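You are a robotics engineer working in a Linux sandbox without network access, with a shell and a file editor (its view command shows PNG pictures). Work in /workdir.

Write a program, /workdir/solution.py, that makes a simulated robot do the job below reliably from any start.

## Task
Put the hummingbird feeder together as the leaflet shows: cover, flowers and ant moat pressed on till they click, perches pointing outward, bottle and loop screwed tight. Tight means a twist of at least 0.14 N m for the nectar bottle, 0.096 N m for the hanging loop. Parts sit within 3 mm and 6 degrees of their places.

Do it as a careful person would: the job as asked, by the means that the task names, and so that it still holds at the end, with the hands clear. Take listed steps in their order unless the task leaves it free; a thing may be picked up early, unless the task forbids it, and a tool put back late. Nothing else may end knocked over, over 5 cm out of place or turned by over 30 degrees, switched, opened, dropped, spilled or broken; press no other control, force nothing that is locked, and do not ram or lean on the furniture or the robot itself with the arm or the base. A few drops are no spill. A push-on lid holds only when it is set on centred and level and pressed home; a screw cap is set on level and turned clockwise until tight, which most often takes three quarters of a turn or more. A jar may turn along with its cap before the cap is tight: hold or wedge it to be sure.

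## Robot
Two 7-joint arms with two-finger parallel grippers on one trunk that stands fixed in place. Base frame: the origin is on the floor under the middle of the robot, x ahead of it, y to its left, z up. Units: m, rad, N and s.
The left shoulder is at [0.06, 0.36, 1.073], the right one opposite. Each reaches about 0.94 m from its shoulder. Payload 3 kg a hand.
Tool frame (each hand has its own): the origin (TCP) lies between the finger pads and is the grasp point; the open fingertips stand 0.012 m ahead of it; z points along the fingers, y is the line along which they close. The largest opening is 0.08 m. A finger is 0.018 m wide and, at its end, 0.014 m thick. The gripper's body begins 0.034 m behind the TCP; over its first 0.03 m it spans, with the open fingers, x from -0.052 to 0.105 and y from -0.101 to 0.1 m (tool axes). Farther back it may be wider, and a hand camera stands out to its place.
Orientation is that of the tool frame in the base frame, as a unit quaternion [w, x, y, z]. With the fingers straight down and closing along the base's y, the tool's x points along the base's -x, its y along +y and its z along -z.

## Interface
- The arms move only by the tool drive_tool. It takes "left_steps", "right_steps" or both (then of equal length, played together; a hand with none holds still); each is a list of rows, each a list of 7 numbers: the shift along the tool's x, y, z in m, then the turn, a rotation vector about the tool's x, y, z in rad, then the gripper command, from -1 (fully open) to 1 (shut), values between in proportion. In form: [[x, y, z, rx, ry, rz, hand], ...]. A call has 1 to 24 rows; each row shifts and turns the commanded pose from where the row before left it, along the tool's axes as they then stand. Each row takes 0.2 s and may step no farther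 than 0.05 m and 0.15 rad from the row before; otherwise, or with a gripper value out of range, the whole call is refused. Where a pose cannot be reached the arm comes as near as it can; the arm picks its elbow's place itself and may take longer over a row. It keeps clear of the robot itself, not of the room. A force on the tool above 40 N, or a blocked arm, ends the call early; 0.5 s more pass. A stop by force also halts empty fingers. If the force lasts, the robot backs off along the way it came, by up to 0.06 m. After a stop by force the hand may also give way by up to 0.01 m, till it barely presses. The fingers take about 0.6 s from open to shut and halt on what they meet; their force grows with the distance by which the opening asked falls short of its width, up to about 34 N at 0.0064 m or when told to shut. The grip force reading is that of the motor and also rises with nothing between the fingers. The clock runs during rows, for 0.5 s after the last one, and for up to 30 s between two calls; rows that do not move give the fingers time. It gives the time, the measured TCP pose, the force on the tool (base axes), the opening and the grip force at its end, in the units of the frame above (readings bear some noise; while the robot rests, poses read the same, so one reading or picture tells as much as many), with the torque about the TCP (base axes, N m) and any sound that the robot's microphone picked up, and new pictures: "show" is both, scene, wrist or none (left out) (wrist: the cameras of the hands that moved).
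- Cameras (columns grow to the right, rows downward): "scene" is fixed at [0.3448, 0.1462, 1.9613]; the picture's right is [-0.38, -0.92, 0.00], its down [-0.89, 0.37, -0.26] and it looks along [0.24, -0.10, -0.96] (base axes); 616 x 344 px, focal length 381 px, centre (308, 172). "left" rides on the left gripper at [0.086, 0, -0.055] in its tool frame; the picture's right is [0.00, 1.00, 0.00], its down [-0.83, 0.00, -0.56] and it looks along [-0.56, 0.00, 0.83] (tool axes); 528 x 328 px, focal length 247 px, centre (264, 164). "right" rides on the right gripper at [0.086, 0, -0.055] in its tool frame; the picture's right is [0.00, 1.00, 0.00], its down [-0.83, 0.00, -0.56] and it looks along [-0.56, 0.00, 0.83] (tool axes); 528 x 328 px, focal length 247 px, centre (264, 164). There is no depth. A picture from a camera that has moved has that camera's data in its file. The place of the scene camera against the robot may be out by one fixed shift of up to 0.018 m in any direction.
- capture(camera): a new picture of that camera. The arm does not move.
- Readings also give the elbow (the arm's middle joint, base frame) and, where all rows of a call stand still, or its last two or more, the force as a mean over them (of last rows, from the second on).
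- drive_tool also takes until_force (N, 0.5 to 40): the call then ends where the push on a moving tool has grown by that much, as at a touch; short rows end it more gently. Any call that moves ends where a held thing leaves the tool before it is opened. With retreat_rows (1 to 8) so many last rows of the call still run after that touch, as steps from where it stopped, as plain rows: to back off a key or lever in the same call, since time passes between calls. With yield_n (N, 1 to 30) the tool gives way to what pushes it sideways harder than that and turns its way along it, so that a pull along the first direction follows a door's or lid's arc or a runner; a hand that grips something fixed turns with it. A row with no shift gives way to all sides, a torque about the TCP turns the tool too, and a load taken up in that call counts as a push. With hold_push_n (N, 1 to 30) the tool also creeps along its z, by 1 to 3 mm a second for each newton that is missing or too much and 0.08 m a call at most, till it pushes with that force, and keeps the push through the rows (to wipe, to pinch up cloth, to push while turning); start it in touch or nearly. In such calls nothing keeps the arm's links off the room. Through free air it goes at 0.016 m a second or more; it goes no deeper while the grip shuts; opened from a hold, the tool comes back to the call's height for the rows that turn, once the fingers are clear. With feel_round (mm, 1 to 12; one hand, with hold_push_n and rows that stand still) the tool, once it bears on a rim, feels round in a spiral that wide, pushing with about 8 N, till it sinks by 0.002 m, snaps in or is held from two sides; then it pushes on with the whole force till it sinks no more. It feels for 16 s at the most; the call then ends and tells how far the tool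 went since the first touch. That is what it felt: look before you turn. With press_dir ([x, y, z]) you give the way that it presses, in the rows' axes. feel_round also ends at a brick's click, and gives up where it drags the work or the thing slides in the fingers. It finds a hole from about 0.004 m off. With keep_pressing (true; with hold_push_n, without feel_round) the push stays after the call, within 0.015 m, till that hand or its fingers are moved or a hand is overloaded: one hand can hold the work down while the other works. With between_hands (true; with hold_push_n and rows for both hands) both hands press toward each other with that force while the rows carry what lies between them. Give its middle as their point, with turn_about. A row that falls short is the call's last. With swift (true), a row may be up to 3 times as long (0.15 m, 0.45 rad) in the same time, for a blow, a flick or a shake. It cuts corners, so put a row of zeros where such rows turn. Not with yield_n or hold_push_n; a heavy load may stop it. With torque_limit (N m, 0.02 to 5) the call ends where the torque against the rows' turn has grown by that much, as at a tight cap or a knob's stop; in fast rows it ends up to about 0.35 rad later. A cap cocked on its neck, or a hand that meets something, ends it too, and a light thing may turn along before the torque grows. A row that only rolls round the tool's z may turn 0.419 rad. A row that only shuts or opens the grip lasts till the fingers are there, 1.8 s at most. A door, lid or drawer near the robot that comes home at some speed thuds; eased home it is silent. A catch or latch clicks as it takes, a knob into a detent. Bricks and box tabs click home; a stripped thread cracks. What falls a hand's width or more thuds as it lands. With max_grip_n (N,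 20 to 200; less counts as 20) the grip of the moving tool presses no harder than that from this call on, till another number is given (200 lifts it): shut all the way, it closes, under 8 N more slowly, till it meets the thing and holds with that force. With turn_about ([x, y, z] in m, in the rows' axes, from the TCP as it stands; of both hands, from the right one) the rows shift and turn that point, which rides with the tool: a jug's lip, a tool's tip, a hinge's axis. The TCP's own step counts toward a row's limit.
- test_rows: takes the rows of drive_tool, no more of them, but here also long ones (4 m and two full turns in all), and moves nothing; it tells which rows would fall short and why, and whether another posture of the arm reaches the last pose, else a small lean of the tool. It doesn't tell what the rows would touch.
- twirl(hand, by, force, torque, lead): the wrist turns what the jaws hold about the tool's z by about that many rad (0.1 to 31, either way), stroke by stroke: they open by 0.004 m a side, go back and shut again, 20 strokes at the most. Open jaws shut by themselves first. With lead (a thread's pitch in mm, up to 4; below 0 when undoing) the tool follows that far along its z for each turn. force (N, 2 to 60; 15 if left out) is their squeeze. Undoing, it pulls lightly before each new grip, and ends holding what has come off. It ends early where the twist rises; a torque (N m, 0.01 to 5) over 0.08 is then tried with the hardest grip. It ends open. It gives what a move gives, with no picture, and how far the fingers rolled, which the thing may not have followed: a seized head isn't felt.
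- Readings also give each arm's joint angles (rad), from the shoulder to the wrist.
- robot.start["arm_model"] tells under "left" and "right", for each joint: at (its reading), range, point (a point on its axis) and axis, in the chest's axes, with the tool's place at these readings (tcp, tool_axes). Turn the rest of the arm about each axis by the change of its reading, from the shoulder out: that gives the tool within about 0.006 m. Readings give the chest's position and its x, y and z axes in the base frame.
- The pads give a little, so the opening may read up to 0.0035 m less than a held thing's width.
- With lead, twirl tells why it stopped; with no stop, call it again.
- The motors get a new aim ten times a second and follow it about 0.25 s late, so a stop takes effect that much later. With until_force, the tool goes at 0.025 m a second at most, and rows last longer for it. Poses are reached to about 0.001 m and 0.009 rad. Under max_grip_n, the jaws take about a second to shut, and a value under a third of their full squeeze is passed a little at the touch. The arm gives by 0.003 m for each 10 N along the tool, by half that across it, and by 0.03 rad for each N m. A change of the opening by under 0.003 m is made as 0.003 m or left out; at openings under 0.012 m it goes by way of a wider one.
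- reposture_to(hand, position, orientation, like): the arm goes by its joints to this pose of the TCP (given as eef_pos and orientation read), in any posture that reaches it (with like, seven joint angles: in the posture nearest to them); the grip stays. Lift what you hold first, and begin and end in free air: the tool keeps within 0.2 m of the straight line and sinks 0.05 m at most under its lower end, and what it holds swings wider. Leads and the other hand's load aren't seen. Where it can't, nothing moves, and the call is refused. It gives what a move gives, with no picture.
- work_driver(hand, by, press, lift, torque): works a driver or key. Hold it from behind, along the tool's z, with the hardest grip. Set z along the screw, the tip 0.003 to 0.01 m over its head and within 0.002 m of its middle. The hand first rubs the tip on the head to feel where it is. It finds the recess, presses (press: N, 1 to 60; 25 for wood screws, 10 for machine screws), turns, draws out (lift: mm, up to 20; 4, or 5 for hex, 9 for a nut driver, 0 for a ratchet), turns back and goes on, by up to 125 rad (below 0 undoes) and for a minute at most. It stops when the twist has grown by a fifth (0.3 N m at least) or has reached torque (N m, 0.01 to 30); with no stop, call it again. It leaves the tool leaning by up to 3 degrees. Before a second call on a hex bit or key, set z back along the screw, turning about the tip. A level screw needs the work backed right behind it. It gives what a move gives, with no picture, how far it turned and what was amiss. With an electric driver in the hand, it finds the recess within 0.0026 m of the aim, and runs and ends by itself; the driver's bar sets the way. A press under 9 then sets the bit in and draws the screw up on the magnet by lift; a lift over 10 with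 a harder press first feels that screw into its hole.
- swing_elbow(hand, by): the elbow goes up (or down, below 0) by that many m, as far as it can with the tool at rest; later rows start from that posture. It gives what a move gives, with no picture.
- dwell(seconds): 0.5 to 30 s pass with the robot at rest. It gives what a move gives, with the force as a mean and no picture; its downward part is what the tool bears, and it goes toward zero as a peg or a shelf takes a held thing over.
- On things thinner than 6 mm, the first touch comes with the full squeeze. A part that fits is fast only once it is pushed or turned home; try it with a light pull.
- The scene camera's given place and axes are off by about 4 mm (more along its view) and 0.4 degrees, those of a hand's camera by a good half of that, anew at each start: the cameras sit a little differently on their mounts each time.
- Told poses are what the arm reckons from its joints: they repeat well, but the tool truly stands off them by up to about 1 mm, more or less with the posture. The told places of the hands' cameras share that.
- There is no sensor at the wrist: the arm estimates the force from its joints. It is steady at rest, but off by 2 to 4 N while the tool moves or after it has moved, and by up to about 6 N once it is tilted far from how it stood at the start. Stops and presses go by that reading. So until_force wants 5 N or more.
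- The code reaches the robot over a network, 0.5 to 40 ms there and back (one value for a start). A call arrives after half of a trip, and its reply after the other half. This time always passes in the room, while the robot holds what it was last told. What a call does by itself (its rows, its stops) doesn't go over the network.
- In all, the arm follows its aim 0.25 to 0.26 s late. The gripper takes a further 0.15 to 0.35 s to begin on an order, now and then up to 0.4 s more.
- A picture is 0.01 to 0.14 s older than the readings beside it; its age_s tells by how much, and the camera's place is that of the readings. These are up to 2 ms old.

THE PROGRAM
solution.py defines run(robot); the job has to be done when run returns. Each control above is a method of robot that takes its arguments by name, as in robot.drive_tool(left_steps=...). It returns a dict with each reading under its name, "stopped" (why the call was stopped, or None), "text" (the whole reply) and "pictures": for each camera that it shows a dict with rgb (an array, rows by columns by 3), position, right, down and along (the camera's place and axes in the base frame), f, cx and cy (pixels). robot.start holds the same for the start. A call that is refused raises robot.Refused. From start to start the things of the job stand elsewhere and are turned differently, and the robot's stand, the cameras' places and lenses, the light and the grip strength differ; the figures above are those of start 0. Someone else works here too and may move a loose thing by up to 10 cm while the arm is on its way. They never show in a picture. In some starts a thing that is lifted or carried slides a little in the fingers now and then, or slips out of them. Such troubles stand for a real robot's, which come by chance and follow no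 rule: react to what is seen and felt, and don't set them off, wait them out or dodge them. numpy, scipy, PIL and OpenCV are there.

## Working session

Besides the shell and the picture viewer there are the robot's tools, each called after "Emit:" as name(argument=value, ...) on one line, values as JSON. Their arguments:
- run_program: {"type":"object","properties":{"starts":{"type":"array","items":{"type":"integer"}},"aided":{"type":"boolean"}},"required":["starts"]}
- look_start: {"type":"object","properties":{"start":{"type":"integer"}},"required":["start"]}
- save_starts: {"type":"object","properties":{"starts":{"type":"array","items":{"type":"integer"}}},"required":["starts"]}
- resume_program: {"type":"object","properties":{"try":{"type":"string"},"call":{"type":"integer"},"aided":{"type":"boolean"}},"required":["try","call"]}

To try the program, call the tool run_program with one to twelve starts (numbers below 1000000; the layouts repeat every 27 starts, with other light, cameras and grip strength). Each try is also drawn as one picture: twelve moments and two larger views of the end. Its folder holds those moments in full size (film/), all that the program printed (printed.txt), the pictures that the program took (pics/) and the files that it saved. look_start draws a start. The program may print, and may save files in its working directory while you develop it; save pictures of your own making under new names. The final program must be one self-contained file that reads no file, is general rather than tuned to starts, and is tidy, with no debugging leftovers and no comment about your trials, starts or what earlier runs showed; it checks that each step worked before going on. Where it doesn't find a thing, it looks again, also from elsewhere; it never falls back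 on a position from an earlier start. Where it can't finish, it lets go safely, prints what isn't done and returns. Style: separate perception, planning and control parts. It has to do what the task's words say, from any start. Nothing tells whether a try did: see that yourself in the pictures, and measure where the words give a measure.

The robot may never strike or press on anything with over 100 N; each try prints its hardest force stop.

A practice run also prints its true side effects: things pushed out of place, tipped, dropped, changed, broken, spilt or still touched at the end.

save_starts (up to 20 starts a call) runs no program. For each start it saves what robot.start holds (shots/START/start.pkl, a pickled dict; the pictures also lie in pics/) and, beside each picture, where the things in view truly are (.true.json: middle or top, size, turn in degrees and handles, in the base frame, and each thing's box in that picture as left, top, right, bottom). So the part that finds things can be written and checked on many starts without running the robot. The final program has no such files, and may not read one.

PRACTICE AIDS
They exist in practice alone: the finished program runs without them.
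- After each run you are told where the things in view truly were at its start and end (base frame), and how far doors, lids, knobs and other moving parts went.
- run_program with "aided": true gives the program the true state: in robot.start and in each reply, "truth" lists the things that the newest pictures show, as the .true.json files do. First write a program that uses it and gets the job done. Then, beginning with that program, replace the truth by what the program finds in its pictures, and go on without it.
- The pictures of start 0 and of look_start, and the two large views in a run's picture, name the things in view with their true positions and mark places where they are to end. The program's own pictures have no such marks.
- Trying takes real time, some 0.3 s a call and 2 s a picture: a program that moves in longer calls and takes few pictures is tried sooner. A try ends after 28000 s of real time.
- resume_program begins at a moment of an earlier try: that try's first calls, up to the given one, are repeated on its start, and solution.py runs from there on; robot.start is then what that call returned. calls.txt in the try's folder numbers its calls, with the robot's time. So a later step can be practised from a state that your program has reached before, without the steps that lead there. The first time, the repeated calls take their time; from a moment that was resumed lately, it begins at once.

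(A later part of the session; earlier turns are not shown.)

```bash
cd /workdir/dev; cat src/20_perception.py
```

```text
# ======================================================================================
# Perception
# ======================================================================================

class Trouble(Exception):
    """A step that cannot be done as things stand."""


class View:
    """A picture of a hand camera, with the pose of the camera and of the fingers in it."""

    def __init__(self, rgb, focal, centre, camera, fingers):
        self.rgb, self.focal, self.camera, self.fingers = rgb, focal, camera, fingers
        self.centre = np.array(centre) - 0.5
        self.white = np.median(rgb[::4, ::4].reshape(-1, 3), axis=0)

    @property
    def eye(self):
        return self.camera[:3, 3]

    def local(self, points):
        return (points - self.eye) @ self.camera[:3, :3]

    def project(self, points):
        local = self.local(points)
        return local[..., :2] / np.maximum(local[..., 2:], 0.005) * self.focal + self.centre

    def rays(self, pixels):
        return np.c_[(pixels - self.centre) / self.focal, np.ones(len(pixels))] @ self.camera[:3, :3].T

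    def at_height(self, pixels, height):
        rays = self.rays(pixels)
        return self.eye + rays * ((height - self.eye[2]) / np.minimum(rays[:, 2:], -1e-3))

    def shows(self, pixels, border=2):
        return ((pixels >= border) & (pixels < np.array(self.rgb.shape[1::-1]) - 1 - border)).all(axis=-1)

    def silhouette(self, shape):
        """Pixels that span what lies in front of the camera of a convex shape."""
        depth = self.local(shape)[:, 2:] - 0.02
        front = depth[:, 0] > 0
        a, b, depth_a, depth_b = shape[front, None], shape[~front], depth[front, None], depth[~front]
        cuts = a + (b - a) * depth_a / (depth_a - depth_b)
        return self.project(np.vstack([shape[front], cuts.reshape(-1, 3)]))

    def mask(self, shapes, grow=0):
        return fill(self.rgb.shape[:2], [self.silhouette(shape) for shape in shapes], grow)

    @cached_property
    def finger_mask(self):
        return self.mask(self.fingers, grow=2)

    def sees(self, point, top):
        column, row = pixel = self.project(point).round().astype(int)
        return self.shows(pixel, 10) and not (self.finger_mask | self.mask([top.leaflet]))[row, column]

    def balance_on(self, top):
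        """Takes the colour of the top as white."""
        pixels = self.project(top.free_points)
        pixels = pixels[self.shows(pixels)].round().astype(int)
        pixels = pixels[~self.finger_mask[pixels[:, 1], pixels[:, 0]]]
        colours = self.rgb[pixels[:, 1], pixels[:, 0]].astype(float)
        colours = colours[colours.min(axis=1, initial=255) > 0.55 * colours.max(axis=1, initial=0)]
        if len(colours) > 30:
            self.white = np.median(colours, axis=0)
            self.__dict__.pop("balanced", None)

    @cached_property
    def balanced(self):
        return cv2.GaussianBlur(self.rgb.astype(np.float32), (0, 0), 0.6) / np.maximum(self.white, 1).astype(np.float32)


def fill(size, polygons, grow=0):
    """The mask of the convex hulls of some sets of pixels."""
    mask = np.zeros(size, np.uint8)
    for pixels in filter(len, polygons):
        corners = np.round(np.clip(pixels, -8000, 8000) * 16).astype(np.int32)
        cv2.fillConvexPoly(mask, cv2.convexHull(corners), 1, cv2.LINE_8, 4)
    if grow:
        mask = cv2.dilate(mask, disc(grow))
    return mask.astype(bool)


def disc(radius):
    return cv2.getStructuringElement(cv2.MORPH_ELLIPSE, (2 * radius + 1,) * 2)


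def sample(image, pixels):
    pixels = pixels.astype(np.float32)
    return cv2.remap(image, pixels[..., 0], pixels[..., 1], cv2.INTER_LINEAR, borderMode=cv2.BORDER_REPLICATE)


def contrast(colours, colour):
    """A measure that is higher on a thing of this colour than beside it."""
    r, g, b = np.moveaxis(colours, -1, 0)
    if colour == "black":
        return colours.min(axis=-1) - 2 * colours.max(axis=-1)
    return {"red": r - g, "yellow": g - b, "green": 0.5 * g - r, "clear": 2.5 * b - 1.5 * r}[colour]


def hue_maps(image):
    """For red, yellow and green: from -1 where the image is not of that colour to 1 where it is."""
    r, g, b = cv2.split(image)
    redness, yellowness = (r - g) / (r + g + 0.08), (g - b) / (g + b + 0.08)
    maps = {"red": redness - 0.40, "green": -redness - 0.14,
            "yellow": np.minimum(yellowness - 0.33, 0.16 - np.abs(redness - 0.08))}
    return {colour: np.clip(value / 0.07, -1, 1) for colour, value in maps.items()}


# ---------------------------------------------------------------- the top and the leaflet

LEAFLET_WIDTH, LEAFLET_HEIGHT = 0.42, 0.27


class Top:
    """The top of the dresser: a level rectangle with a wall behind it and the leaflet on it."""

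    WALL_GAP = 0.012

    def __init__(self, pose, depth, width, leaflet):
        self.pose = pose                    # at the front right corner, x to the back, y to the left
        self.size = np.array([depth, width])
        self.leaflet = leaflet              # the corners of the sheet, foot first

    @property
    def height(self):
        return self.pose[2, 3]

    def local(self, points):
        return (points - self.pose[:3, 3]) @ self.pose[:3, :3]

    def inset(self, points):
        """How far points lie within the edges."""
        local = self.local(points)[..., :2]
        return np.minimum(local, self.size - local).min(axis=-1)

    def leaflet_gap(self, points):
        """How far points lie from the part of the top that the leaflet stands over."""
        corners, local = self.local(self.leaflet)[:, :2], self.local(points)[..., :2]
        return np.linalg.norm(local - np.clip(local, corners.min(axis=0), corners.max(axis=0)), axis=-1)

    def grid(self, step):
        xs, ys = (np.arange(step, size, step) for size in self.size)
        return moved(self.pose, box(xs, ys, (0,)))

    @cached_property
    def free_points(self):
        points = self.grid(0.01)
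        return points[self.leaflet_gap(points) > 0.01]

    @cached_property
    def leaflet_cloud(self):
        """Points on the sheet, on the plate that it stands on and about the prop behind its middle."""
        foot_a, foot_b, head_b, head_a = self.leaflet
        sheet = np.linspace(np.linspace(foot_a, foot_b, 43), np.linspace(head_a, head_b, 43), 34)
        plate = sheet * (1, 1, 0) + (self.height + 0.002) * Z
        prop = np.linspace(plate, sheet, 16)[:, :, 8:-8]
        return np.vstack([points.reshape(-1, 3) for points in (sheet, plate, prop[:, :, [0, -1]], prop[:, -1])])


def triangulate_marks(views):
    """Points in space whose marks are recognised in two views."""
    finder, matcher = cv2.SIFT_create(contrastThreshold=0.02), cv2.BFMatcher()
    marks = [finder.detectAndCompute(cv2.cvtColor(view.rgb, cv2.COLOR_RGB2GRAY), (~view.finger_mask).astype(np.uint8))
             for view in views]
    points = [np.zeros((0, 3))]
    for (a, (keys_a, codes_a)), (b, (keys_b, codes_b)) in itertools.combinations(zip(views, marks), 2):
        if min(len(keys_a), len(keys_b)) < 3 or np.linalg.norm(a.eye - b.eye) < 0.08:
            continue
        pairs = [m for m, second in matcher.knnMatch(codes_a, codes_b, 2) if m.distance < 0.8 * second.distance]
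        if not pairs:
            continue
        rays_a = a.rays(np.array([keys_a[m.queryIdx].pt for m in pairs]))
        rays_b = b.rays(np.array([keys_b[m.trainIdx].pt for m in pairs]))
        across = np.cross(rays_a, rays_b)
        size = np.maximum((across ** 2).sum(axis=1), 1e-9)
        depth = (np.cross(b.eye - a.eye, rays_b) * across).sum(axis=1) / size
        miss = np.abs(across @ (b.eye - a.eye)) / np.sqrt(size)
        points.append((a.eye + rays_a * depth[:, None])[(miss < 0.006) & (depth > 0.1) & (depth < 1)])
    return np.vstack(points)


def brightness(views, points, hiding=()):
    """For each view the logarithm of the blue channel at a grid of points; not a number where they are unseen."""
    layers = []
    for view in views:
        pixels = view.project(points)
        hidden = sample((view.finger_mask | view.mask(hiding)).astype(np.float32), pixels) > 0
        layers.append(np.where(view.shows(pixels) & ~hidden, np.log(sample(view.balanced[..., 2], pixels) + 0.05), np.nan))
    return np.array(layers)


def fall_profile(layers, axis):
    """The mean fall of brightness along an axis of the grid, across each of its inner lines."""
    fall = np.moveaxis(layers, axis + 1, 0)
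    fall = np.clip(fall[:-2] - fall[2:], -0.6, 0.6)
    return np.nansum(fall, axis=(1, 2)) / (np.isfinite(fall).sum(axis=(1, 2)) + 40)


def find_sheet_plane(views):
    """A point and the normal of the leaning plane that holds the most marks: that of the leaflet."""
    points = triangulate_marks(views)
    best = np.zeros(len(points), bool)
    for a, b, c in np.random.default_rng(0).choice(points, (1500, 3)) if len(points) else ():
        normal = unit(np.cross(b - a, c - a))
        near = np.abs((points - a) @ normal) < 0.006
        if 0.3 < abs(normal[2]) < 0.9 and near.sum() > best.sum():
            best = near
    if best.sum() < 20:
        raise Trouble("the leaflet is not in sight")
    middle = points[best].mean(axis=0)
    return middle, np.linalg.svd(points[best] - middle, full_matrices=False)[2][2]


def find_top_height(views, middle, normal):
    """The height at which the yellow and green specks of different views fall on each other, off the leaflet's plane."""
    specks = []
    for view in views:
        maps = hue_maps(view.balanced)
        mask = ((maps["yellow"] > 0) | (maps["green"] > 0)) & ~view.finger_mask
        _, _, stats, centres = cv2.connectedComponentsWithStats(mask.astype(np.uint8))
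        specks.append(centres[1:][stats[1:, cv2.CC_STAT_AREA] > 25])
    heights = np.arange(0.5, min(view.eye[2] for view in views) - 0.15, 0.002)
    votes = np.zeros(len(heights))
    for k, height in enumerate(heights):
        points = [view.at_height(pixels, height) for view, pixels in zip(views, specks)]
        points = [some[np.abs((some - middle) @ normal) > 0.015] for some in points]
        for a, b in itertools.combinations(points, 2):
            votes[k] += np.exp(-((a[:, None] - b) ** 2).sum(axis=2) / 0.006 ** 2).sum()
    if votes.max() < 4:
        raise Trouble("the parts are not in sight")
    return heights[votes.argmax()] - 0.010


def find_leaflet(views, height, middle, normal):
    """The corners of the leaning sheet in its plane, a little oversize."""
    across = unit(np.cross(Z, normal))
    upward = np.cross(normal, across)
    middle = middle + upward * (height - middle[2]) / upward[2]
    sideways, slope = np.arange(-0.45, 0.45, 0.004), LEAFLET_HEIGHT / upward[2]
    points = middle + sideways[:, None, None] * across + np.linspace(0.1, 0.9, 30)[:, None] * slope * upward
    falls = np.abs(fall_profile(brightness(views, points), 0))
    span = round(LEAFLET_WIDTH / 0.004)
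    falls = np.convolve(falls, np.ones(3), "same")
    side = sideways[(falls[:-span] + falls[span:]).argmax() + 1]
    return np.array([middle + (side + s) * across + u * upward for s, u in (
        (-0.004, 0), (LEAFLET_WIDTH + 0.004, 0), (LEAFLET_WIDTH + 0.004, slope), (-0.004, slope))])


def find_top(views):
    """The top, whose edges are the first steps to the dark band on the way out from its middle."""
    plane = find_sheet_plane(views)
    height = find_top_height(views, *plane)
    leaflet = find_leaflet(views, height, *plane)
    foot = leaflet[:2].mean(axis=0)
    step, xs, ys = 0.003, np.arange(-0.5, 0.5, 0.003), np.arange(-1.0, 1.0, 0.003)

    def steps(yaw):
        points = moved(frame(foot) @ turn(Z, yaw), box(xs, ys, (0,)))
        return brightness(views, points.reshape(len(xs), len(ys), 3), [leaflet])

    def edge(falls, places, start, way):
        order = np.arange(len(falls))[::way]
        order = order[(places[order + 1] - start) * way > 0]
        strong = way * falls[order] > 0.5 * (way * falls[order]).max()
        first = order[strong.argmax():][:4]
        return places[first[(way * falls[first]).argmax()] + 1]

    lean = azimuth(leaflet[3] - leaflet[0])
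    near = np.abs(ys - np.clip(ys, -0.4, 0.1)) == 0
    yaw = max(lean + np.arange(-3, 3.1, 1.0), key=lambda a: -fall_profile(steps(a)[:, :, near], 0).min())
    layers = steps(yaw)
    front = edge(fall_profile(layers[:, :, near], 0), xs, -0.02, -1)
    falls = fall_profile(layers[:, (xs > front + 0.01) & (xs < -0.01)], 1)
    right, left = edge(falls, ys, 0, -1), edge(falls, ys, 0, 1)
    back = edge(fall_profile(layers[:, :, (ys > right + 0.01) & (ys < left - 0.01)], 0), xs, 0.05, 1)
    pose = frame(foot) @ turn(Z, yaw) @ frame((front, right, 0))
    return Top(pose, back - front + step, left - right, leaflet)


# ---------------------------------------------------------------- finding parts on the top

Match = namedtuple("Match", "score area seen shift")
Sighting = namedtuple("Sighting", "kind pose score quality weight")


class Plan:
    """A view thrown onto the plane of the top, with a map for each colour. Unseen ground counts as 0."""

    STEP, BORDER = 0.0015, 0.12

    def __init__(self, view, top, hiding=()):
        self.view, self.top = view, top
        xs, ys = (np.arange(-self.BORDER, size + self.BORDER, self.STEP) for size in top.size)
        points = moved(top.pose, np.stack(np.meshgrid(xs, ys, [0.0]), axis=-1)[:, :, 0])
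        pixels = view.project(points)
        hidden = view.finger_mask | view.mask([top.leaflet, *hiding], grow=2)
        self.seen = view.shows(pixels) & (sample(hidden.astype(np.float32), pixels) == 0)
        self.on_top = self.seen & (top.inset(points) > 0.003)
        image = sample(view.balanced, pixels)
        self.maps = {colour: cv2.dilate(value, np.ones((3, 3))) for colour, value in hue_maps(image).items()}
        coloured = cv2.dilate(np.maximum.reduce(list(self.maps.values())), disc(1)) > 0
        light = np.where(self.on_top, image.max(axis=2), 0)
        ground = cv2.morphologyEx(light, cv2.MORPH_CLOSE, np.ones((31, 31), np.uint8))
        self.maps["black"] = np.clip((0.55 - light / (ground + 0.01)) / 0.1, -1, 1) * (self.on_top & ~coloured)
        self.maps["clear"] = self._clear_map(image, coloured)
        self.maps = {colour: (value * self.seen).astype(np.float32) for colour, value in self.maps.items()}

    def _clear_map(self, image, coloured):
        """The bottle is bluer than the ground about it."""
        r, _, b = cv2.split(cv2.GaussianBlur(image, (0, 0), 1.5))
        blue = (b - r) / (b + r + 0.08)
        weight = (self.on_top & ~coloured & (b > 0.4)).astype(np.float32)
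        ground = 0
        for _ in range(3):
            ground = cv2.blur(blue * weight, (161, 161)) / (cv2.blur(weight, (161, 161)) + 1e-4)
            weight *= blue - ground < 0.02
        return np.where(coloured, -0.3, np.clip((blue - ground - 0.02) / 0.02, -1, 1))

    def cells(self, points):
        """Where points appear in the plan."""
        eye = self.view.eye
        scale = (self.top.height - eye[2]) / np.minimum(points[:, 2:] - eye[2], -0.005)
< truncated lines 324-592 >
...d, or else as it has slid down since."""
    pivot = frame(tool[:3, 3]) @ turn(Z, azimuth(tool[:3, 0]))
    fit = fit_outlines([view], [part], others, pivot, (0.0005, 0.0004, 0.0005, 0.004, 0.01, 0.04), (5, 3, 2, 2))
    for spin in (20, -20) if part.kind is LOOP else ():     # it may have lain rolled
        roll = part.pose @ turn(Z, spin) @ inverse(part.pose)
        rolled = fit_outlines([view], [Part(LOOP, roll @ part.pose)], others, pivot,
                              (0.001, 0.0005, 0.001, 0.01, 0.06, 0.2), (8, 5, 3, 2, 2))
        if rolled.support > fit.support + 0.1:
            fit = rolled._replace(motion=rolled.motion @ roll)
    if fit.support < 0.5 and fit.points > 70:
        for slide in (0.003, 0.007, 0.011):
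            slid = fit_outlines([view], [Part(part.kind, raised(part.pose, -slide))], others, pivot,
                                (0.001, 0.0005, 0.002, 0.004, 0.06, 0.04), (8, 5, 3, 2, 2))
            if slid.support > max(fit.support + 0.1, 0.55):
                fit = slid._replace(motion=slid.motion @ frame(-slide * Z))
        if fit.support < 0.25:
            raise Trouble(f"the {part.kind.name} has shifted between the fingers")
    return fit.motion @ part.pose if fit.support > 0.4 else part.pose


# ---------------------------------------------------------------- parts that have fallen

class Traces:
    """Where some views show the colour of a kind of part that none of the other parts accounts for."""

    def __init__(self, views, kind, others, top):
        self.views, self.kind, self.top = views, kind, top
        self.others = [other for other in others if other.kind.colour == kind.colour or other.kind not in (BASE, MOAT)]
        known = [solid.points for other in others for solid in other.solids() if solid.colour == kind.colour]
        known += [moved(other.pose, SOCKET) for other in others if other.kind is COVER]      # it is dark in there
        known.append(np.vstack([top.leaflet, top.leaflet * (X + Y) + top.height * Z]))      # and so it is under there
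        self.supports = KDTree(np.vstack([top.leaflet_cloud, *(other.cloud for other in others)]))
        ground = [moved(top.pose, box((0.003, top.size[0] - 0.003), (0.003, top.size[1] - 0.003), (0,)))]
        self.maps = []
        for view in views:
            unknown = view.finger_mask | view.mask(known, grow=1)
            if kind.colour in ("black", "clear"):
                unknown |= ~view.mask(ground)
            likeness = cv2.dilate(self._likeness(view.balanced), np.ones((3, 3))) * ~unknown
            self.maps.append(np.pad(likeness[1:-1, 1:-1], 1).astype(np.float32))

    def _likeness(self, image):
        hues = hue_maps(image)
        if self.kind.colour == "black":
            light = contrast(image, "black") * -1
            ground = cv2.morphologyEx(light, cv2.MORPH_CLOSE, np.ones((45, 45), np.uint8))
            return np.clip((0.53 - light / (ground + 0.01)) / 0.1, -1, -np.maximum(hues["green"], hues["red"]))
        if self.kind.colour == "clear":
            blue = (image[..., 2] - image[..., 0]) / (image[..., 2] + image[..., 0] + 0.08)
            return np.clip((cv2.GaussianBlur(blue, (0, 0), 2) - 0.02) / 0.02, -1, 1) * (hues["red"] < 0)
        return hues[self.kind.colour]

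    def agreement(self, points, least=-1):
        """For each set of points, how well they fall on the traces."""
        scores = [np.maximum(sample(image, view.project(some)), least).mean(axis=1)
                  for some in np.array_split(points, len(points) // 5000 + 1) for view, image in zip(self.views, self.maps)]
        return np.hstack([np.mean(scores[k:k + len(self.views)], axis=0) for k in range(0, len(scores), len(self.views))])

    def clearance(self, points):
        """How far points are over the top, or from another thing if that is nearer."""
        return np.minimum(points[:, 2] - self.top.height, self.supports.query(points)[0])

    def samples(self, count):
        """Some points of the part, from its middle."""
        return np.random.default_rng(0).choice(self.kind.cloud, count) - self.kind.middle

    def locate(self, places, count=1):
        """The places, well apart, at which the part's middle most likely is, however the part is turned."""
        spun = np.vstack(around(self.samples(12) @ self.kind.rest[:3, :3].T, 5))
        scores, found = self.agreement(places[:, None] + spun, least=-0.2), []
        for _ in range(count):
            found.append(places[scores.argmax()])
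            scores[np.linalg.norm(places - found[-1], axis=1) < 0.03 + self.kind.radius] = -1
        return found

    def pose_near(self, guess):
        """The pose of the part near a guess, and the share of its outlines that supports it."""
        kind, steps = self.kind, np.arange(-0.036, 0.037, 0.004)
        places = guess.middle + box(steps, steps, steps)
        clearance = self.clearance(places)
        middle, = self.locate(places[(clearance > 0.002) & (clearance < 0.5 * kind.radius + 0.005)])
        attitudes = np.concatenate([Rotation.random(1200, random_state=0).as_matrix(),
                                    [(turn(Z, angle) @ kind.rest)[:3, :3] for angle in range(0, 360, 10)]])
        shapes, middles = self.samples(70) @ attitudes.transpose(0, 2, 1), np.tile(middle, (len(attitudes), 1))
        floors = self.top.height - (attitudes[:, 2] @ (kind.points - kind.middle).T).min(axis=1)
        shifts = np.vstack([np.zeros(3), np.eye(3), -np.eye(3)])
        for step in (0.006, 0.003, 0.003, 0.0015, 0.0015):
            trials = middles + step * shifts[:, None]
            trials[..., 2] = np.maximum(trials[..., 2], floors)
            scores = np.array([self.agreement(shapes + some[:, None]) for some in trials])
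            middles = trials[scores.argmax(axis=0), np.arange(len(attitudes))]
        best = np.argsort(-scores.max(axis=0))[:16]
        found = []
        for pose in [guess.pose, *(frame(middles[k], attitudes[k]) @ frame(-kind.middle) for k in best)]:
            fit = fit_outlines(self.views, [Part(kind, pose)], self.others, frame(moved(pose, kind.middle)),
                               (0.005,) * 3 + (0.3,) * 3, (6, 4, 3, 2, 2))
            adrift = abs(self.clearance(moved(fit.motion @ pose, kind.cloud)).min())
            found.append((fit.motion @ pose, fit.support * min(fit.points / 100, 1) - 50 * max(adrift - 0.003, 0)))
        return max(found, key=lambda item: item[1])


# ---------------------------------------------------------------- keeping track of the parts

class Scene:
    """What is known of the top and of the parts on it."""

    def __init__(self, top):
        self.top = top
        self.loose = []
        self.feeder = []    # the parts that are in place, the base first
        self.site = None    # where the feeder is to stand

    def others(self, *parts):
        return [part for part in self.loose + self.feeder if part not in parts]

    def fitted(self, *kinds):
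        return [part for part in self.feeder if part.kind in kinds]

    def lying(self, kind):
        return [part for part in self.loose if part.kind is kind]

    def free_seats(self, kind):
        if kind is BASE:    # its tabs square to the edges of the top
            return [frame(self.site, self.top.pose[:3, :3]) @ turn(Z, angle) for angle in range(0, 360, 90)]
        poses = [onto.pose @ seat for onto in self.fitted(JOINTS[kind].onto) for seat in seats(kind)]
        return [pose for pose in poses if all(apart(pose[:3, 3], part.position) > 0.02 for part in self.fitted(kind))]

    def skew(self, perch):
        """By how much a perch is turned on its peg from pointing straight out."""
        return wrapped(azimuth(perch.pose[:3, 0]) - azimuth(self.feeder[0].pose[:3, 0]), 90)

    def count_in(self, part):
        self.loose.remove(part)
        self.feeder.append(part)

    def move_feeder(self, motion):
        for part in self.feeder:
            part.pose = motion @ part.pose
        self.site = self.feeder[0].position

    def take_stock(self, views):
        """Finds the feeder and all loose parts in views from above."""
        for view in views:
            view.balance_on(self.top)
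        plans = [Plan(view, self.top) for view in views]
        if self.feeder:
            sighting = max((plan.identify(self.feeder, spot, 0.03, 90) for plan in plans
                            for spot in [self.site, *plan.patches("red")]), key=lambda item: item.weight)
            self.move_feeder(sighting.pose @ inverse(self.feeder[0].pose))
            for plan in plans:
                plan.blot_out(self.feeder)
        latest = self.feeder[1:][-1:]   # it may have come off again
        wanted = {kind: kind.count - len(set(self.fitted(kind)) - set(latest)) for kind in KINDS}
        known, self.loose = self.loose, merge([sighting for plan in plans for sighting in plan.sightings()], wanted)
        if latest and len(self.lying(latest[0].kind)) == wanted[latest[0].kind]:
            self.feeder.pop()
        for part in self.loose if self.site is not None else ():
            part.doubtful = not any(other.kind is part.kind and not other.doubtful and not other.askew
                                    and apart(other.middle, part.middle) < 0.012 for other in known)

    def missing(self):
        return [kind for kind in KINDS for _ in range(kind.count - len(self.lying(kind) + self.fitted(kind)))]

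    def find_strays(self, views):
        """Looks for the missing parts on the top and on the other parts, lying any way up."""
        for kind in self.missing():
            grid = self.top.grid(0.005)
            grounds = np.vstack([grid[self.top.leaflet_gap(grid) > 0], *(part.cloud for part in self.others())])
            middle, found = moved(kind.rest, kind.middle), []
            for place in Traces(views, kind, self.others(), self.top).locate(grounds + middle[2] * Z, 6):
                guess = Part(kind, shifted(kind.rest, place - middle))
                nearest = sorted((view for view in views if view.sees(place, self.top)),
                                 key=lambda view: np.linalg.norm(view.eye - place))[:4]
                if len(nearest) > 1:
                    found.append(Traces(nearest, kind, self.others(), self.top).pose_near(guess))
            pose, support = max(found, key=lambda item: item[1], default=(None, 0))
            if support < 0.3:
                raise Trouble(f"a {kind.name} is not in sight")
            self.loose.append(Part(kind, pose, doubtful=True))

    def inspect(self, views, part):
        """Finds out from several sides how a part lies that may have fallen."""
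        kind, others = part.kind, self.others(part)
        pose, support = Traces(views, kind, others, self.top).pose_near(part) if len(views) > 1 else (None, 0)
        part.pose, part.doubtful = pose if support > 0.3 else part.pose, False
        part.askew = support > 0.3 and bool(
            kind.lean(part.pose[2, :3]) > 11 or part.cloud[:, 2].min() > self.top.height + 0.006
            or any(other.kind.hollow and apart(other.middle, part.middle) < 0.06 for other in others))
        if not part.askew:
            part.pose = kind.laid(part.pose, self.top.height)
        elif kind in JOINTS and not JOINTS[kind].clicks and any(
                within(seat, part.pose, 0.0035, 11) for seat in self.free_seats(kind)):     # it has dropped into place
            part.pose = frame(part.position) @ turn(Z, azimuth(part.pose[:3, 0]))
            self.count_in(part)

    def measure(self, view, part):
        """Measures the pose of a lying part from close by, and corrects the places of its neighbours."""
        others = self.others(part)
        if part.askew:
            fit = fit_outlines([view], [part], Traces([], part.kind, others, self.top).others, frame(part.middle),
                               (0.003, 0.003, 0.0005, 0.03, 0.03, 0.08), (5, 3, 2, 2))
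            pose, evidence = fit.motion @ part.pose, fit.support + 0.3 if fit.points > 30 else 1
        else:
            plan = Plan(view, self.top, [solid.points for fitted in self.feeder for solid in fitted.solids()])
            for other in self.loose:
                if other is not part and not other.askew and apart(other.middle, part.middle) < 0.2:
                    match = plan.match([other], 0.012)
                    if match.seen > 0.8 * match.area and match.score > 0.4 * match.area and np.linalg.norm(match.shift) > 0.002:
                        other.pose = shifted(other.pose, match.shift)
            pose, evidence = match_closely(plan, part, others)
        if evidence < (0.42 if part.kind is BOTTLE else 0.55):
            raise Trouble(f"the {part.kind.name} is not where it was")
        part.pose = pose
        if part.kind is COVER and not part.askew:
            part.pose = turned(part.pose, find_peg_turn([view], part, others, np.arange(-45.0, 45.0))[0])

    def measure_feeder(self, view, guide, held=()):
        """Measures where the feeder stands, going by one of its parts; tells by how much it has turned."""
        base, before = self.feeder[0], self.feeder[0].pose
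        if guide.kind in (BASE, COVER):
            hiding = [solid.points for part in [*held, *self.fitted(BOTTLE, MOAT, LOOP)] for solid in part.solids()]
            sighting = Plan(view, self.top, hiding).identify(self.fitted(BASE, PERCH, COVER, FLOWER), base.position, 0.012, 90)
            motion = sighting.pose @ inverse(before)
            if sighting.quality > 0.3 and not within(before, sighting.pose, 0.003, 4):
                self.move_feeder(motion)
            parts, spread = self.fitted(BASE, COVER, FLOWER), (0.003, 0.003, 0, 0, 0, 0.05)
        else:
            parts, spread = [guide], (0.003, 0.003, 0.0003, 0, 0, 0)
        fit = fit_outlines([view], parts, self.others(*parts), guide.pose, spread)
        if fit.points > 30:
            if fit.support < 0.3:
                self.move_feeder(before @ inverse(base.pose))
                raise Trouble("the feeder is not where it was")
            self.move_feeder(fit.motion)
        return azimuth((base.pose @ inverse(before))[:3, 0])

    def confirm(self, view, part):
        """Checks that a part stands in the feeder as it should, and measures how it is turned there."""
        self.measure_feeder(view, self.fitted(JOINTS[part.kind].onto)[0] if part.kind in JOINTS else part)
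        others = self.others(part)
        fit = fit_outlines([view], [part], others, part.pose, (0.001, 0.001, 0.0005, 0, 0, 0.1), (5, 3, 2, 2))
        if fit.points > 30 and fit.support < 0.22:
            raise Trouble(f"the {part.kind.name} is not seen in its place")
        if part.kind is COVER:
            part.pose = turned(part.pose, find_peg_turn([view], part, others, np.arange(-12, 12, 0.5))[0])
        elif part.kind in (PERCH, FLOWER, LOOP) and fit.support > 0.4:
            part.pose = turned(part.pose, azimuth(fit.motion[:3, 0]))
```

```bash
cd /workdir/dev; sed -n 320,596p src/20_perception.py
```

```text
    def cells(self, points):
        """Where points appear in the plan."""
        eye = self.view.eye
        scale = (self.top.height - eye[2]) / np.minimum(points[:, 2:] - eye[2], -0.005)
        return (self.top.local(eye + (points - eye) * scale)[:, :2] + self.BORDER) / self.STEP

    def point(self, cell, height):
        ground = moved(self.top.pose, np.append(np.asarray(cell) * self.STEP - self.BORDER, 0))
        return ground + (self.view.eye - ground) * height / (self.view.eye[2] - self.top.height)

    def cover(self, parts, grow=0):
        return fill(self.seen.shape, [self.cells(solid.points) for part in parts for solid in part.solids()], grow)

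    def match(self, parts, slack):
        """How well parts agree with the maps at their best shift within the slack."""
        solids = [solid for part in parts for solid in part.solids() if solid.colour in self.maps]
        solids.sort(key=lambda solid: solid.points.mean(axis=0) @ (Z + 0.02 * (self.view.eye - parts[0].position)))
        cells = [self.cells(solid.points) for solid in solids]
        low = np.floor(np.vstack(cells).min(axis=0)).astype(int) - 4
        size = np.ceil(np.vstack(cells).max(axis=0)).astype(int) - low + 5
        if size.max() > 400:
            return Match(0, 1, 0, np.zeros(3))
        labels, colours = np.zeros(size[::-1], np.uint8), sorted({solid.colour for solid in solids})
        for solid, corners in zip(solids, cells):
            labels[fill(labels.shape, [corners - low])] = colours.index(solid.colour) + 1
        surround = cv2.dilate(labels, disc(4)) > cv2.dilate(labels, disc(1)) * 255.0
        slack = round(slack / self.STEP)
        score = seen = 0
        for label, colour in enumerate(colours, 1):
            stencil = (labels == label).astype(np.float32)
            image = window(self.maps[colour], low - slack, size + 2 * slack)
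            emphasis = 3 if colour != parts[0].kind.colour and len(parts) == 1 else 1
            score = score + emphasis * cv2.matchTemplate(image, stencil, cv2.TM_CCORR)
            score = score - cv2.matchTemplate(np.maximum(image, 0), surround.astype(np.float32), cv2.TM_CCORR)
            seen = seen + cv2.matchTemplate((image != 0).astype(np.float32), stencil, cv2.TM_CCORR)
        row, column = np.unravel_index(score.argmax(), score.shape)
        rise = np.mean([solid.points[:, 2].mean() for solid in solids]) - self.top.height
        shift = self.point((column, row), rise) - self.point((slack, slack), rise)
        return Match(float(score[row, column]), np.count_nonzero(labels), float(seen[row, column]), shift)

    def blot_out(self, parts):
        """Takes parts that are accounted for out of the maps."""
        covered = self.cover(parts, grow=2)
        for value in self.maps.values():
            value[covered] = np.minimum(value[covered], -0.3)

    def patches(self, colour):
        """The points of the top under the patches of a colour."""
        mask = (self.maps[colour] > 0).astype(np.uint8)
        if colour == "clear":
            mask = cv2.morphologyEx(cv2.morphologyEx(mask, cv2.MORPH_CLOSE, disc(3)), cv2.MORPH_OPEN, disc(6))
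        count, labels, _, centres = cv2.connectedComponentsWithStats(cv2.dilate(mask, disc(2)))
        areas = np.bincount(labels.ravel(), mask.ravel(), count) * self.STEP ** 2
        least, height = {"red": (20e-4, 0.014), "clear": (12e-4, 0.028), "green": (6e-4, 0.012),
                         "yellow": (1.5e-4, 0.009), "black": (1.2e-4, 0.007)}[colour]
        points = [self.point(centre, height) - height * Z for centre, area in zip(centres[1:], areas[1:]) if area > least]
        return [point for point in points if self.top.inset(point) > -0.01]

    def identify(self, parts, spot, slack, span):
        """The best sighting near a spot of some parts that belong together, turned within a span."""
        origin = parts[0].spot

        def attempt(angle):
            motion = frame(spot) @ turn(Z, angle) @ frame(-origin)
            match = self.match([Part(part.kind, motion @ part.pose) for part in parts], slack)
            return match.score, angle, match, shifted(motion @ parts[0].pose, match.shift)

        step = min(20 if len(parts) == 1 else 10, span / 8)
        best = max(map(attempt, np.arange(-span / 2, span / 2, step) if span else [0]), key=lambda item: item[0])
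        if span:
            best = max(best, *map(attempt, best[1] + step * np.array([-0.5, -0.25, 0.25, 0.5])), key=lambda item: item[0])
        score, _, match, pose = best
        weight = score / match.area / np.linalg.norm(pose[:3, 3] - self.view.eye) ** 0.5
        return Sighting(parts[0].kind, pose, score, score / max(match.seen, 0.5 * match.area), weight)

    def sightings(self):
        """The parts that the view shows."""
        found = []
        for colour in ("red", "green", "yellow", "black", "clear"):
            for spot in self.patches(colour):
                sighting = max((self.identify([Part(kind, kind.rest)], spot, 0.008 + 0.35 * kind.radius, kind.symmetry)
                                for kind in KINDS if kind.colour == colour), key=lambda item: item.score)
                part = Part(sighting.kind, sighting.pose)
                if sighting.quality > 0.2 and colour == "clear":
                    support = fit_outlines([self.view], [part], [], part.footing, reaches=(5, 3, 2)).support
                    sighting = sighting._replace(weight=sighting.weight * (2 * support) ** 2)
                if sighting.quality > 0.2:
                    found.append(sighting)
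                    self.blot_out([part])
        return found


def window(image, low, size):
    """A cut-out of an image, zero beyond its borders."""
    shift = np.array([[1, 0, -low[0]], [0, 1, -low[1]]], np.float32)
    return cv2.warpAffine(image, shift, tuple(int(n) for n in size), flags=cv2.INTER_NEAREST)


def merge(sightings, wanted):
    """Parts from the sightings of several views: of each kind up to the wanted number, the best supported first."""
    groups = []
    for sighting in sorted(sightings, key=lambda item: -item.weight):
        spot = Part(sighting.kind, sighting.pose).middle
        near = [group for centre, group in groups if group[0].kind.colour == sighting.kind.colour
                and apart(centre, spot) < max(0.02, 0.7 * sighting.kind.radius)]
        if near:
            near[0].append(sighting)
        else:
            groups.append((spot, [sighting]))
    votes = []
    for _, group in groups:
        kind = max(KINDS, key=lambda kind: sum(item.weight ** 3 for item in group if item.kind is kind))
        votes.append((sum(item.weight for item in group), next(item for item in group if item.kind is kind)))
    votes.sort(key=lambda vote: -vote[0])
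    return [Part(kind, item.pose) for kind, count in wanted.items()
            for item in [item for vote, item in votes if item.kind is kind and vote > 1][:count]]


# ---------------------------------------------------------------- measuring a pose from outlines

Fit = namedtuple("Fit", "motion mount support points")

ON_TOP = (0.01, 0.01, 0, 0, 0, 0.3)     # how far a pose may be off: along x, y, z and about them (rad)
EDGE_BIAS = 0.2                         # how far blur may move all edges in or out, in pixels


def outline(view, solids):
    """Samples of the sharp outlines that no other of the solids covers: points, pixels, normals, colours."""
    samples, normals, offsets, starts = [], [], [], [0]
    for index, solid in enumerate(solids):
        pixels = view.project(solid.points)
        order = cv2.convexHull(pixels.astype(np.float32), returnPoints=False)[:, 0]
        corners, points = pixels[order], solid.points[order]
        sides = np.roll(corners, -1, axis=0) - corners
        lengths = np.maximum(np.linalg.norm(sides, axis=1), 1e-9)
        outward = sides[:, ::-1] * (1, -1) / lengths[:, None]
        normals.append(outward)
        offsets.append((corners * outward).sum(axis=1))
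        starts.append(starts[-1] + len(corners))
        if solid.sharp:
            ends = np.cumsum(lengths)
            along = np.arange(0.7, ends[-1], max(1.5, ends[-1] / 300))
            k = np.searchsorted(ends, along)
            share = (1 - (ends[k] - along) / lengths[k])[:, None]
            samples.append((points[k] + (np.roll(points, -1, axis=0) - points)[k] * share, outward[k],
                            np.full(len(k), index)))
    points, outward, owner = (np.concatenate(column) for column in zip(*samples))
    pixels = view.project(points)
    free = view.shows(pixels, 3)
    for gap in (0.2, 2.0):
        outside = np.maximum.reduceat((pixels + gap * outward) @ np.vstack(normals).T - np.concatenate(offsets),
                                      starts[:-1], axis=1) > 0
        outside[np.arange(len(owner)), owner] = True
        free &= outside.all(axis=1)
    return points[free], pixels[free], outward[free]


def clutter(view, others, colour):
    """For each pixel the height up to which an outline of this colour cannot be trusted there."""
    heights = np.zeros(view.rgb.shape[:2], np.float32)
    solids = [(np.inf if solid.colour == colour else solid.points[:, 2].max(), solid.points)
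              for part in others for solid in part.solids()]
    for height, points in sorted(solids, key=lambda item: item[0]):
        if len(corners := np.round(view.silhouette(points)).astype(np.int32)):
            cv2.fillConvexPoly(heights, cv2.convexHull(corners), min(float(height), 9.0))
    return np.where(view.finger_mask, 9.0, cv2.dilate(heights, disc(2)))


def find_edges(view, colour, pixels, outward, reach):
    """Along each normal, the offset and the strength of the nearest strong step down in contrast."""
    along = np.arange(-reach - 1, reach + 1.01, 0.5)
    lines = pixels[:, None] + outward[:, None] * along[:, None]
    sideways = outward[:, None, ::-1] * (0.7, -0.7)
    profiles = sum(contrast(sample(view.balanced, lines + k * sideways), colour) for k in (-1, 0, 1)) / 3
    fall, places = profiles[:, :-3] - profiles[:, 3:], (along[:-3] + along[3:]) / 2
    k = (fall * np.exp(-0.5 * (places / (1.2 * reach)) ** 2)).argmax(axis=1).clip(1, len(places) - 2)
    before, peak, after = (fall[np.arange(len(k)), k + step] for step in (-1, 0, 1))
    fine = np.clip(0.5 * (before - after) / np.minimum(before - 2 * peak + after, -1e-6), -1, 1)
    return places[k] + 0.5 * fine, np.where(peak >= 0.8 * np.maximum(before, after), peak, 0)


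def fit_outlines(views, parts, others, pivot, spread=ON_TOP, reaches=(8, 5, 3, 2, 2), mount_spread=(0,) * 6):
    """The rigid motion that lays the parts' outlines on the edges in the views.

    The spreads tell how far the parts (in the pivot's frame) and the camera's mount may be off.
    Support is the share of the outlines that lies on an edge afterwards.
    """
    solids = [solid for part in parts for solid in part.solids()]
    colours = sorted({solid.colour for solid in solids if solid.sharp})
    limits = {(view, colour): clutter(view, list(others) + [part for part in parts if part.kind.colour != colour
                                                            and len(parts) > 1], colour)
              for view in views for colour in colours}
    spreads, state = np.array([*spread, *mount_spread, EDGE_BIAS], float), np.zeros(13)
    cameras = [view.camera for view in views]
    support = count = 0
    for reach in (*reaches, None):
        motion = pivot @ frame(state[:3], rotation(state[3:6])) @ inverse(pivot)
        mount = frame(state[6:9], rotation(state[9:12]))
        rows, offsets, strengths = [np.zeros((0, 13))], [np.zeros(0)], [np.zeros(0)]
        for view, camera in zip(views, cameras):
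            view.camera = camera @ mount
            for colour in colours:
                points, pixels, outward = outline(view, [solid._replace(points=moved(motion, solid.points))
                                                         for solid in solids if solid.colour == colour])
                column, row = pixels.round().astype(int).T
                keep = limits[view, colour][row, column] < points[:, 2] + 0.001
                points, pixels, outward = points[keep], pixels[keep], outward[keep]
                if not len(points):
                    continue
                offset, strength = find_edges(view, colour, pixels, outward, reach or 2)
                local = view.local(points)
                slope = np.c_[outward, -(outward * local[:, :2]).sum(axis=1) / local[:, 2]] * view.focal / local[:, 2:]
                pull = slope @ view.camera[:3, :3].T
                lever = points - moved(motion, pivot[:3, 3])
                rows.append(np.c_[pull @ pivot[:3, :3], np.cross(lever, pull) @ pivot[:3, :3],
                                  -slope, -np.cross(local, slope), np.ones(len(points))])
                offsets.append(offset - state[12])
                strengths.append(strength / max(0.3 * np.percentile(strength, 75), 0.025))
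            view.camera = camera
        rows, offsets, found = np.vstack(rows) * spreads, np.concatenate(offsets), np.concatenate(strengths) > 1
        count, support = len(found), np.sum(found & (np.abs(offsets) < 0.9)) / max(len(found), 1)
        if reach is None or found.sum() < 8:
            break
        rows, offsets, step = rows[found], offsets[found], np.zeros(13)
        prior = state / np.maximum(spreads, 1e-12)
        for scale in (reach / 2, reach / 4, reach / 5):
            weights = 0.5 / (1 + ((offsets - rows @ step) / scale) ** 2)
            step = np.linalg.solve(rows.T * weights @ rows + np.eye(13), rows.T * weights @ offsets - prior)
        state += step * spreads
    return Fit(motion, mount, support, count)


def match_closely(plan, part, others):
    """The pose of a part that lies about where it did, with the evidence for it."""
    kind = part.kind
    sighting = plan.identify([part], part.spot, 0.018, kind.symmetry)
    first, matches = Part(kind, sighting.pose), []
    rolls = kind is LOOP        # it may lie rolled onto either side of its ring
    for angle, spin in itertools.product((0, 180), (0, 25, -25)) if rolls else [(0, 0)]:
        level = turned(first.pose, angle, first.spot)
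        guess = Part(kind, level @ turn(Z, spin))
        pivot = frame(guess.middle, Part(kind, level).footing[:3, :3])
        fit = fit_outlines([plan.view], [guess], others, pivot, (0.01, 0.01, 0, 0.4 * rolls, 0.03 * rolls, 0.3))
        pose = fit.motion @ guess.pose
        if rolls:
            pose = shifted(turned(level, azimuth(pose[:3, 2]) - azimuth(level[:3, 2])), (pose - level)[:3, 3] * (X + Y))
        matches.append((pose, fit.support + 0.4 * max(sighting.quality, 0)))
    return max(matches, key=lambda match: match[1])


def find_peg_turn(views, cover, others, turns):
    """Of some turns of the cover, the one that lays its pegs' outlines on the sharpest steps of shading."""
    pegs = np.array(around(PEG, 4))
    scores = np.zeros(len(turns))
    for view in views:
        shade = np.log(view.balanced[..., 0] + 0.05)
        hidden = clutter(view, others, None) > cover.position[2] + 0.012
        hidden |= view.mask([moved(cover.pose, SOCKET)], grow=2)
        for k, angle in enumerate(turns):
            solids = [Solid(moved(turned(cover.pose, angle), peg), "red") for peg in pegs]
            _, pixels, outward = outline(view, solids)
            column, row = pixels.round().astype(int).T
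            lines = (pixels[:, None] + outward[:, None] * np.array([[-0.9], [0.9]]))[~hidden[row, column]]
            if len(lines):
                steps = np.convolve(np.diff(sample(shade, lines))[:, 0], np.ones(3) / 3, "same")
                scores[k] += np.minimum(np.abs(steps), 0.2).sum() / math.sqrt(len(lines) + 20)
    near = np.abs(turns - turns[scores.argmax()]) < 2.1
    weights = np.maximum(scores - 0.85 * scores.max(), 0) * near
    return float(weights @ turns / max(weights.sum(), 1e-9)), scores.max() / max(np.median(scores), 1e-9)


def measure_held(view, part, tool, others):
    """The pose of a part between the fingers: about as it was gripped, or else as it has slid down since."""
    pivot = frame(tool[:3, 3]) @ turn(Z, azimuth(tool[:3, 0]))
    fit = fit_outlines([view], [part], others, pivot, (0.0005, 0.0004, 0.0005, 0.004, 0.01, 0.04), (5, 3, 2, 2))
    for spin in (20, -20) if part.kind is LOOP else ():     # it may have lain rolled
        roll = part.pose @ turn(Z, spin) @ inverse(part.pose)
```

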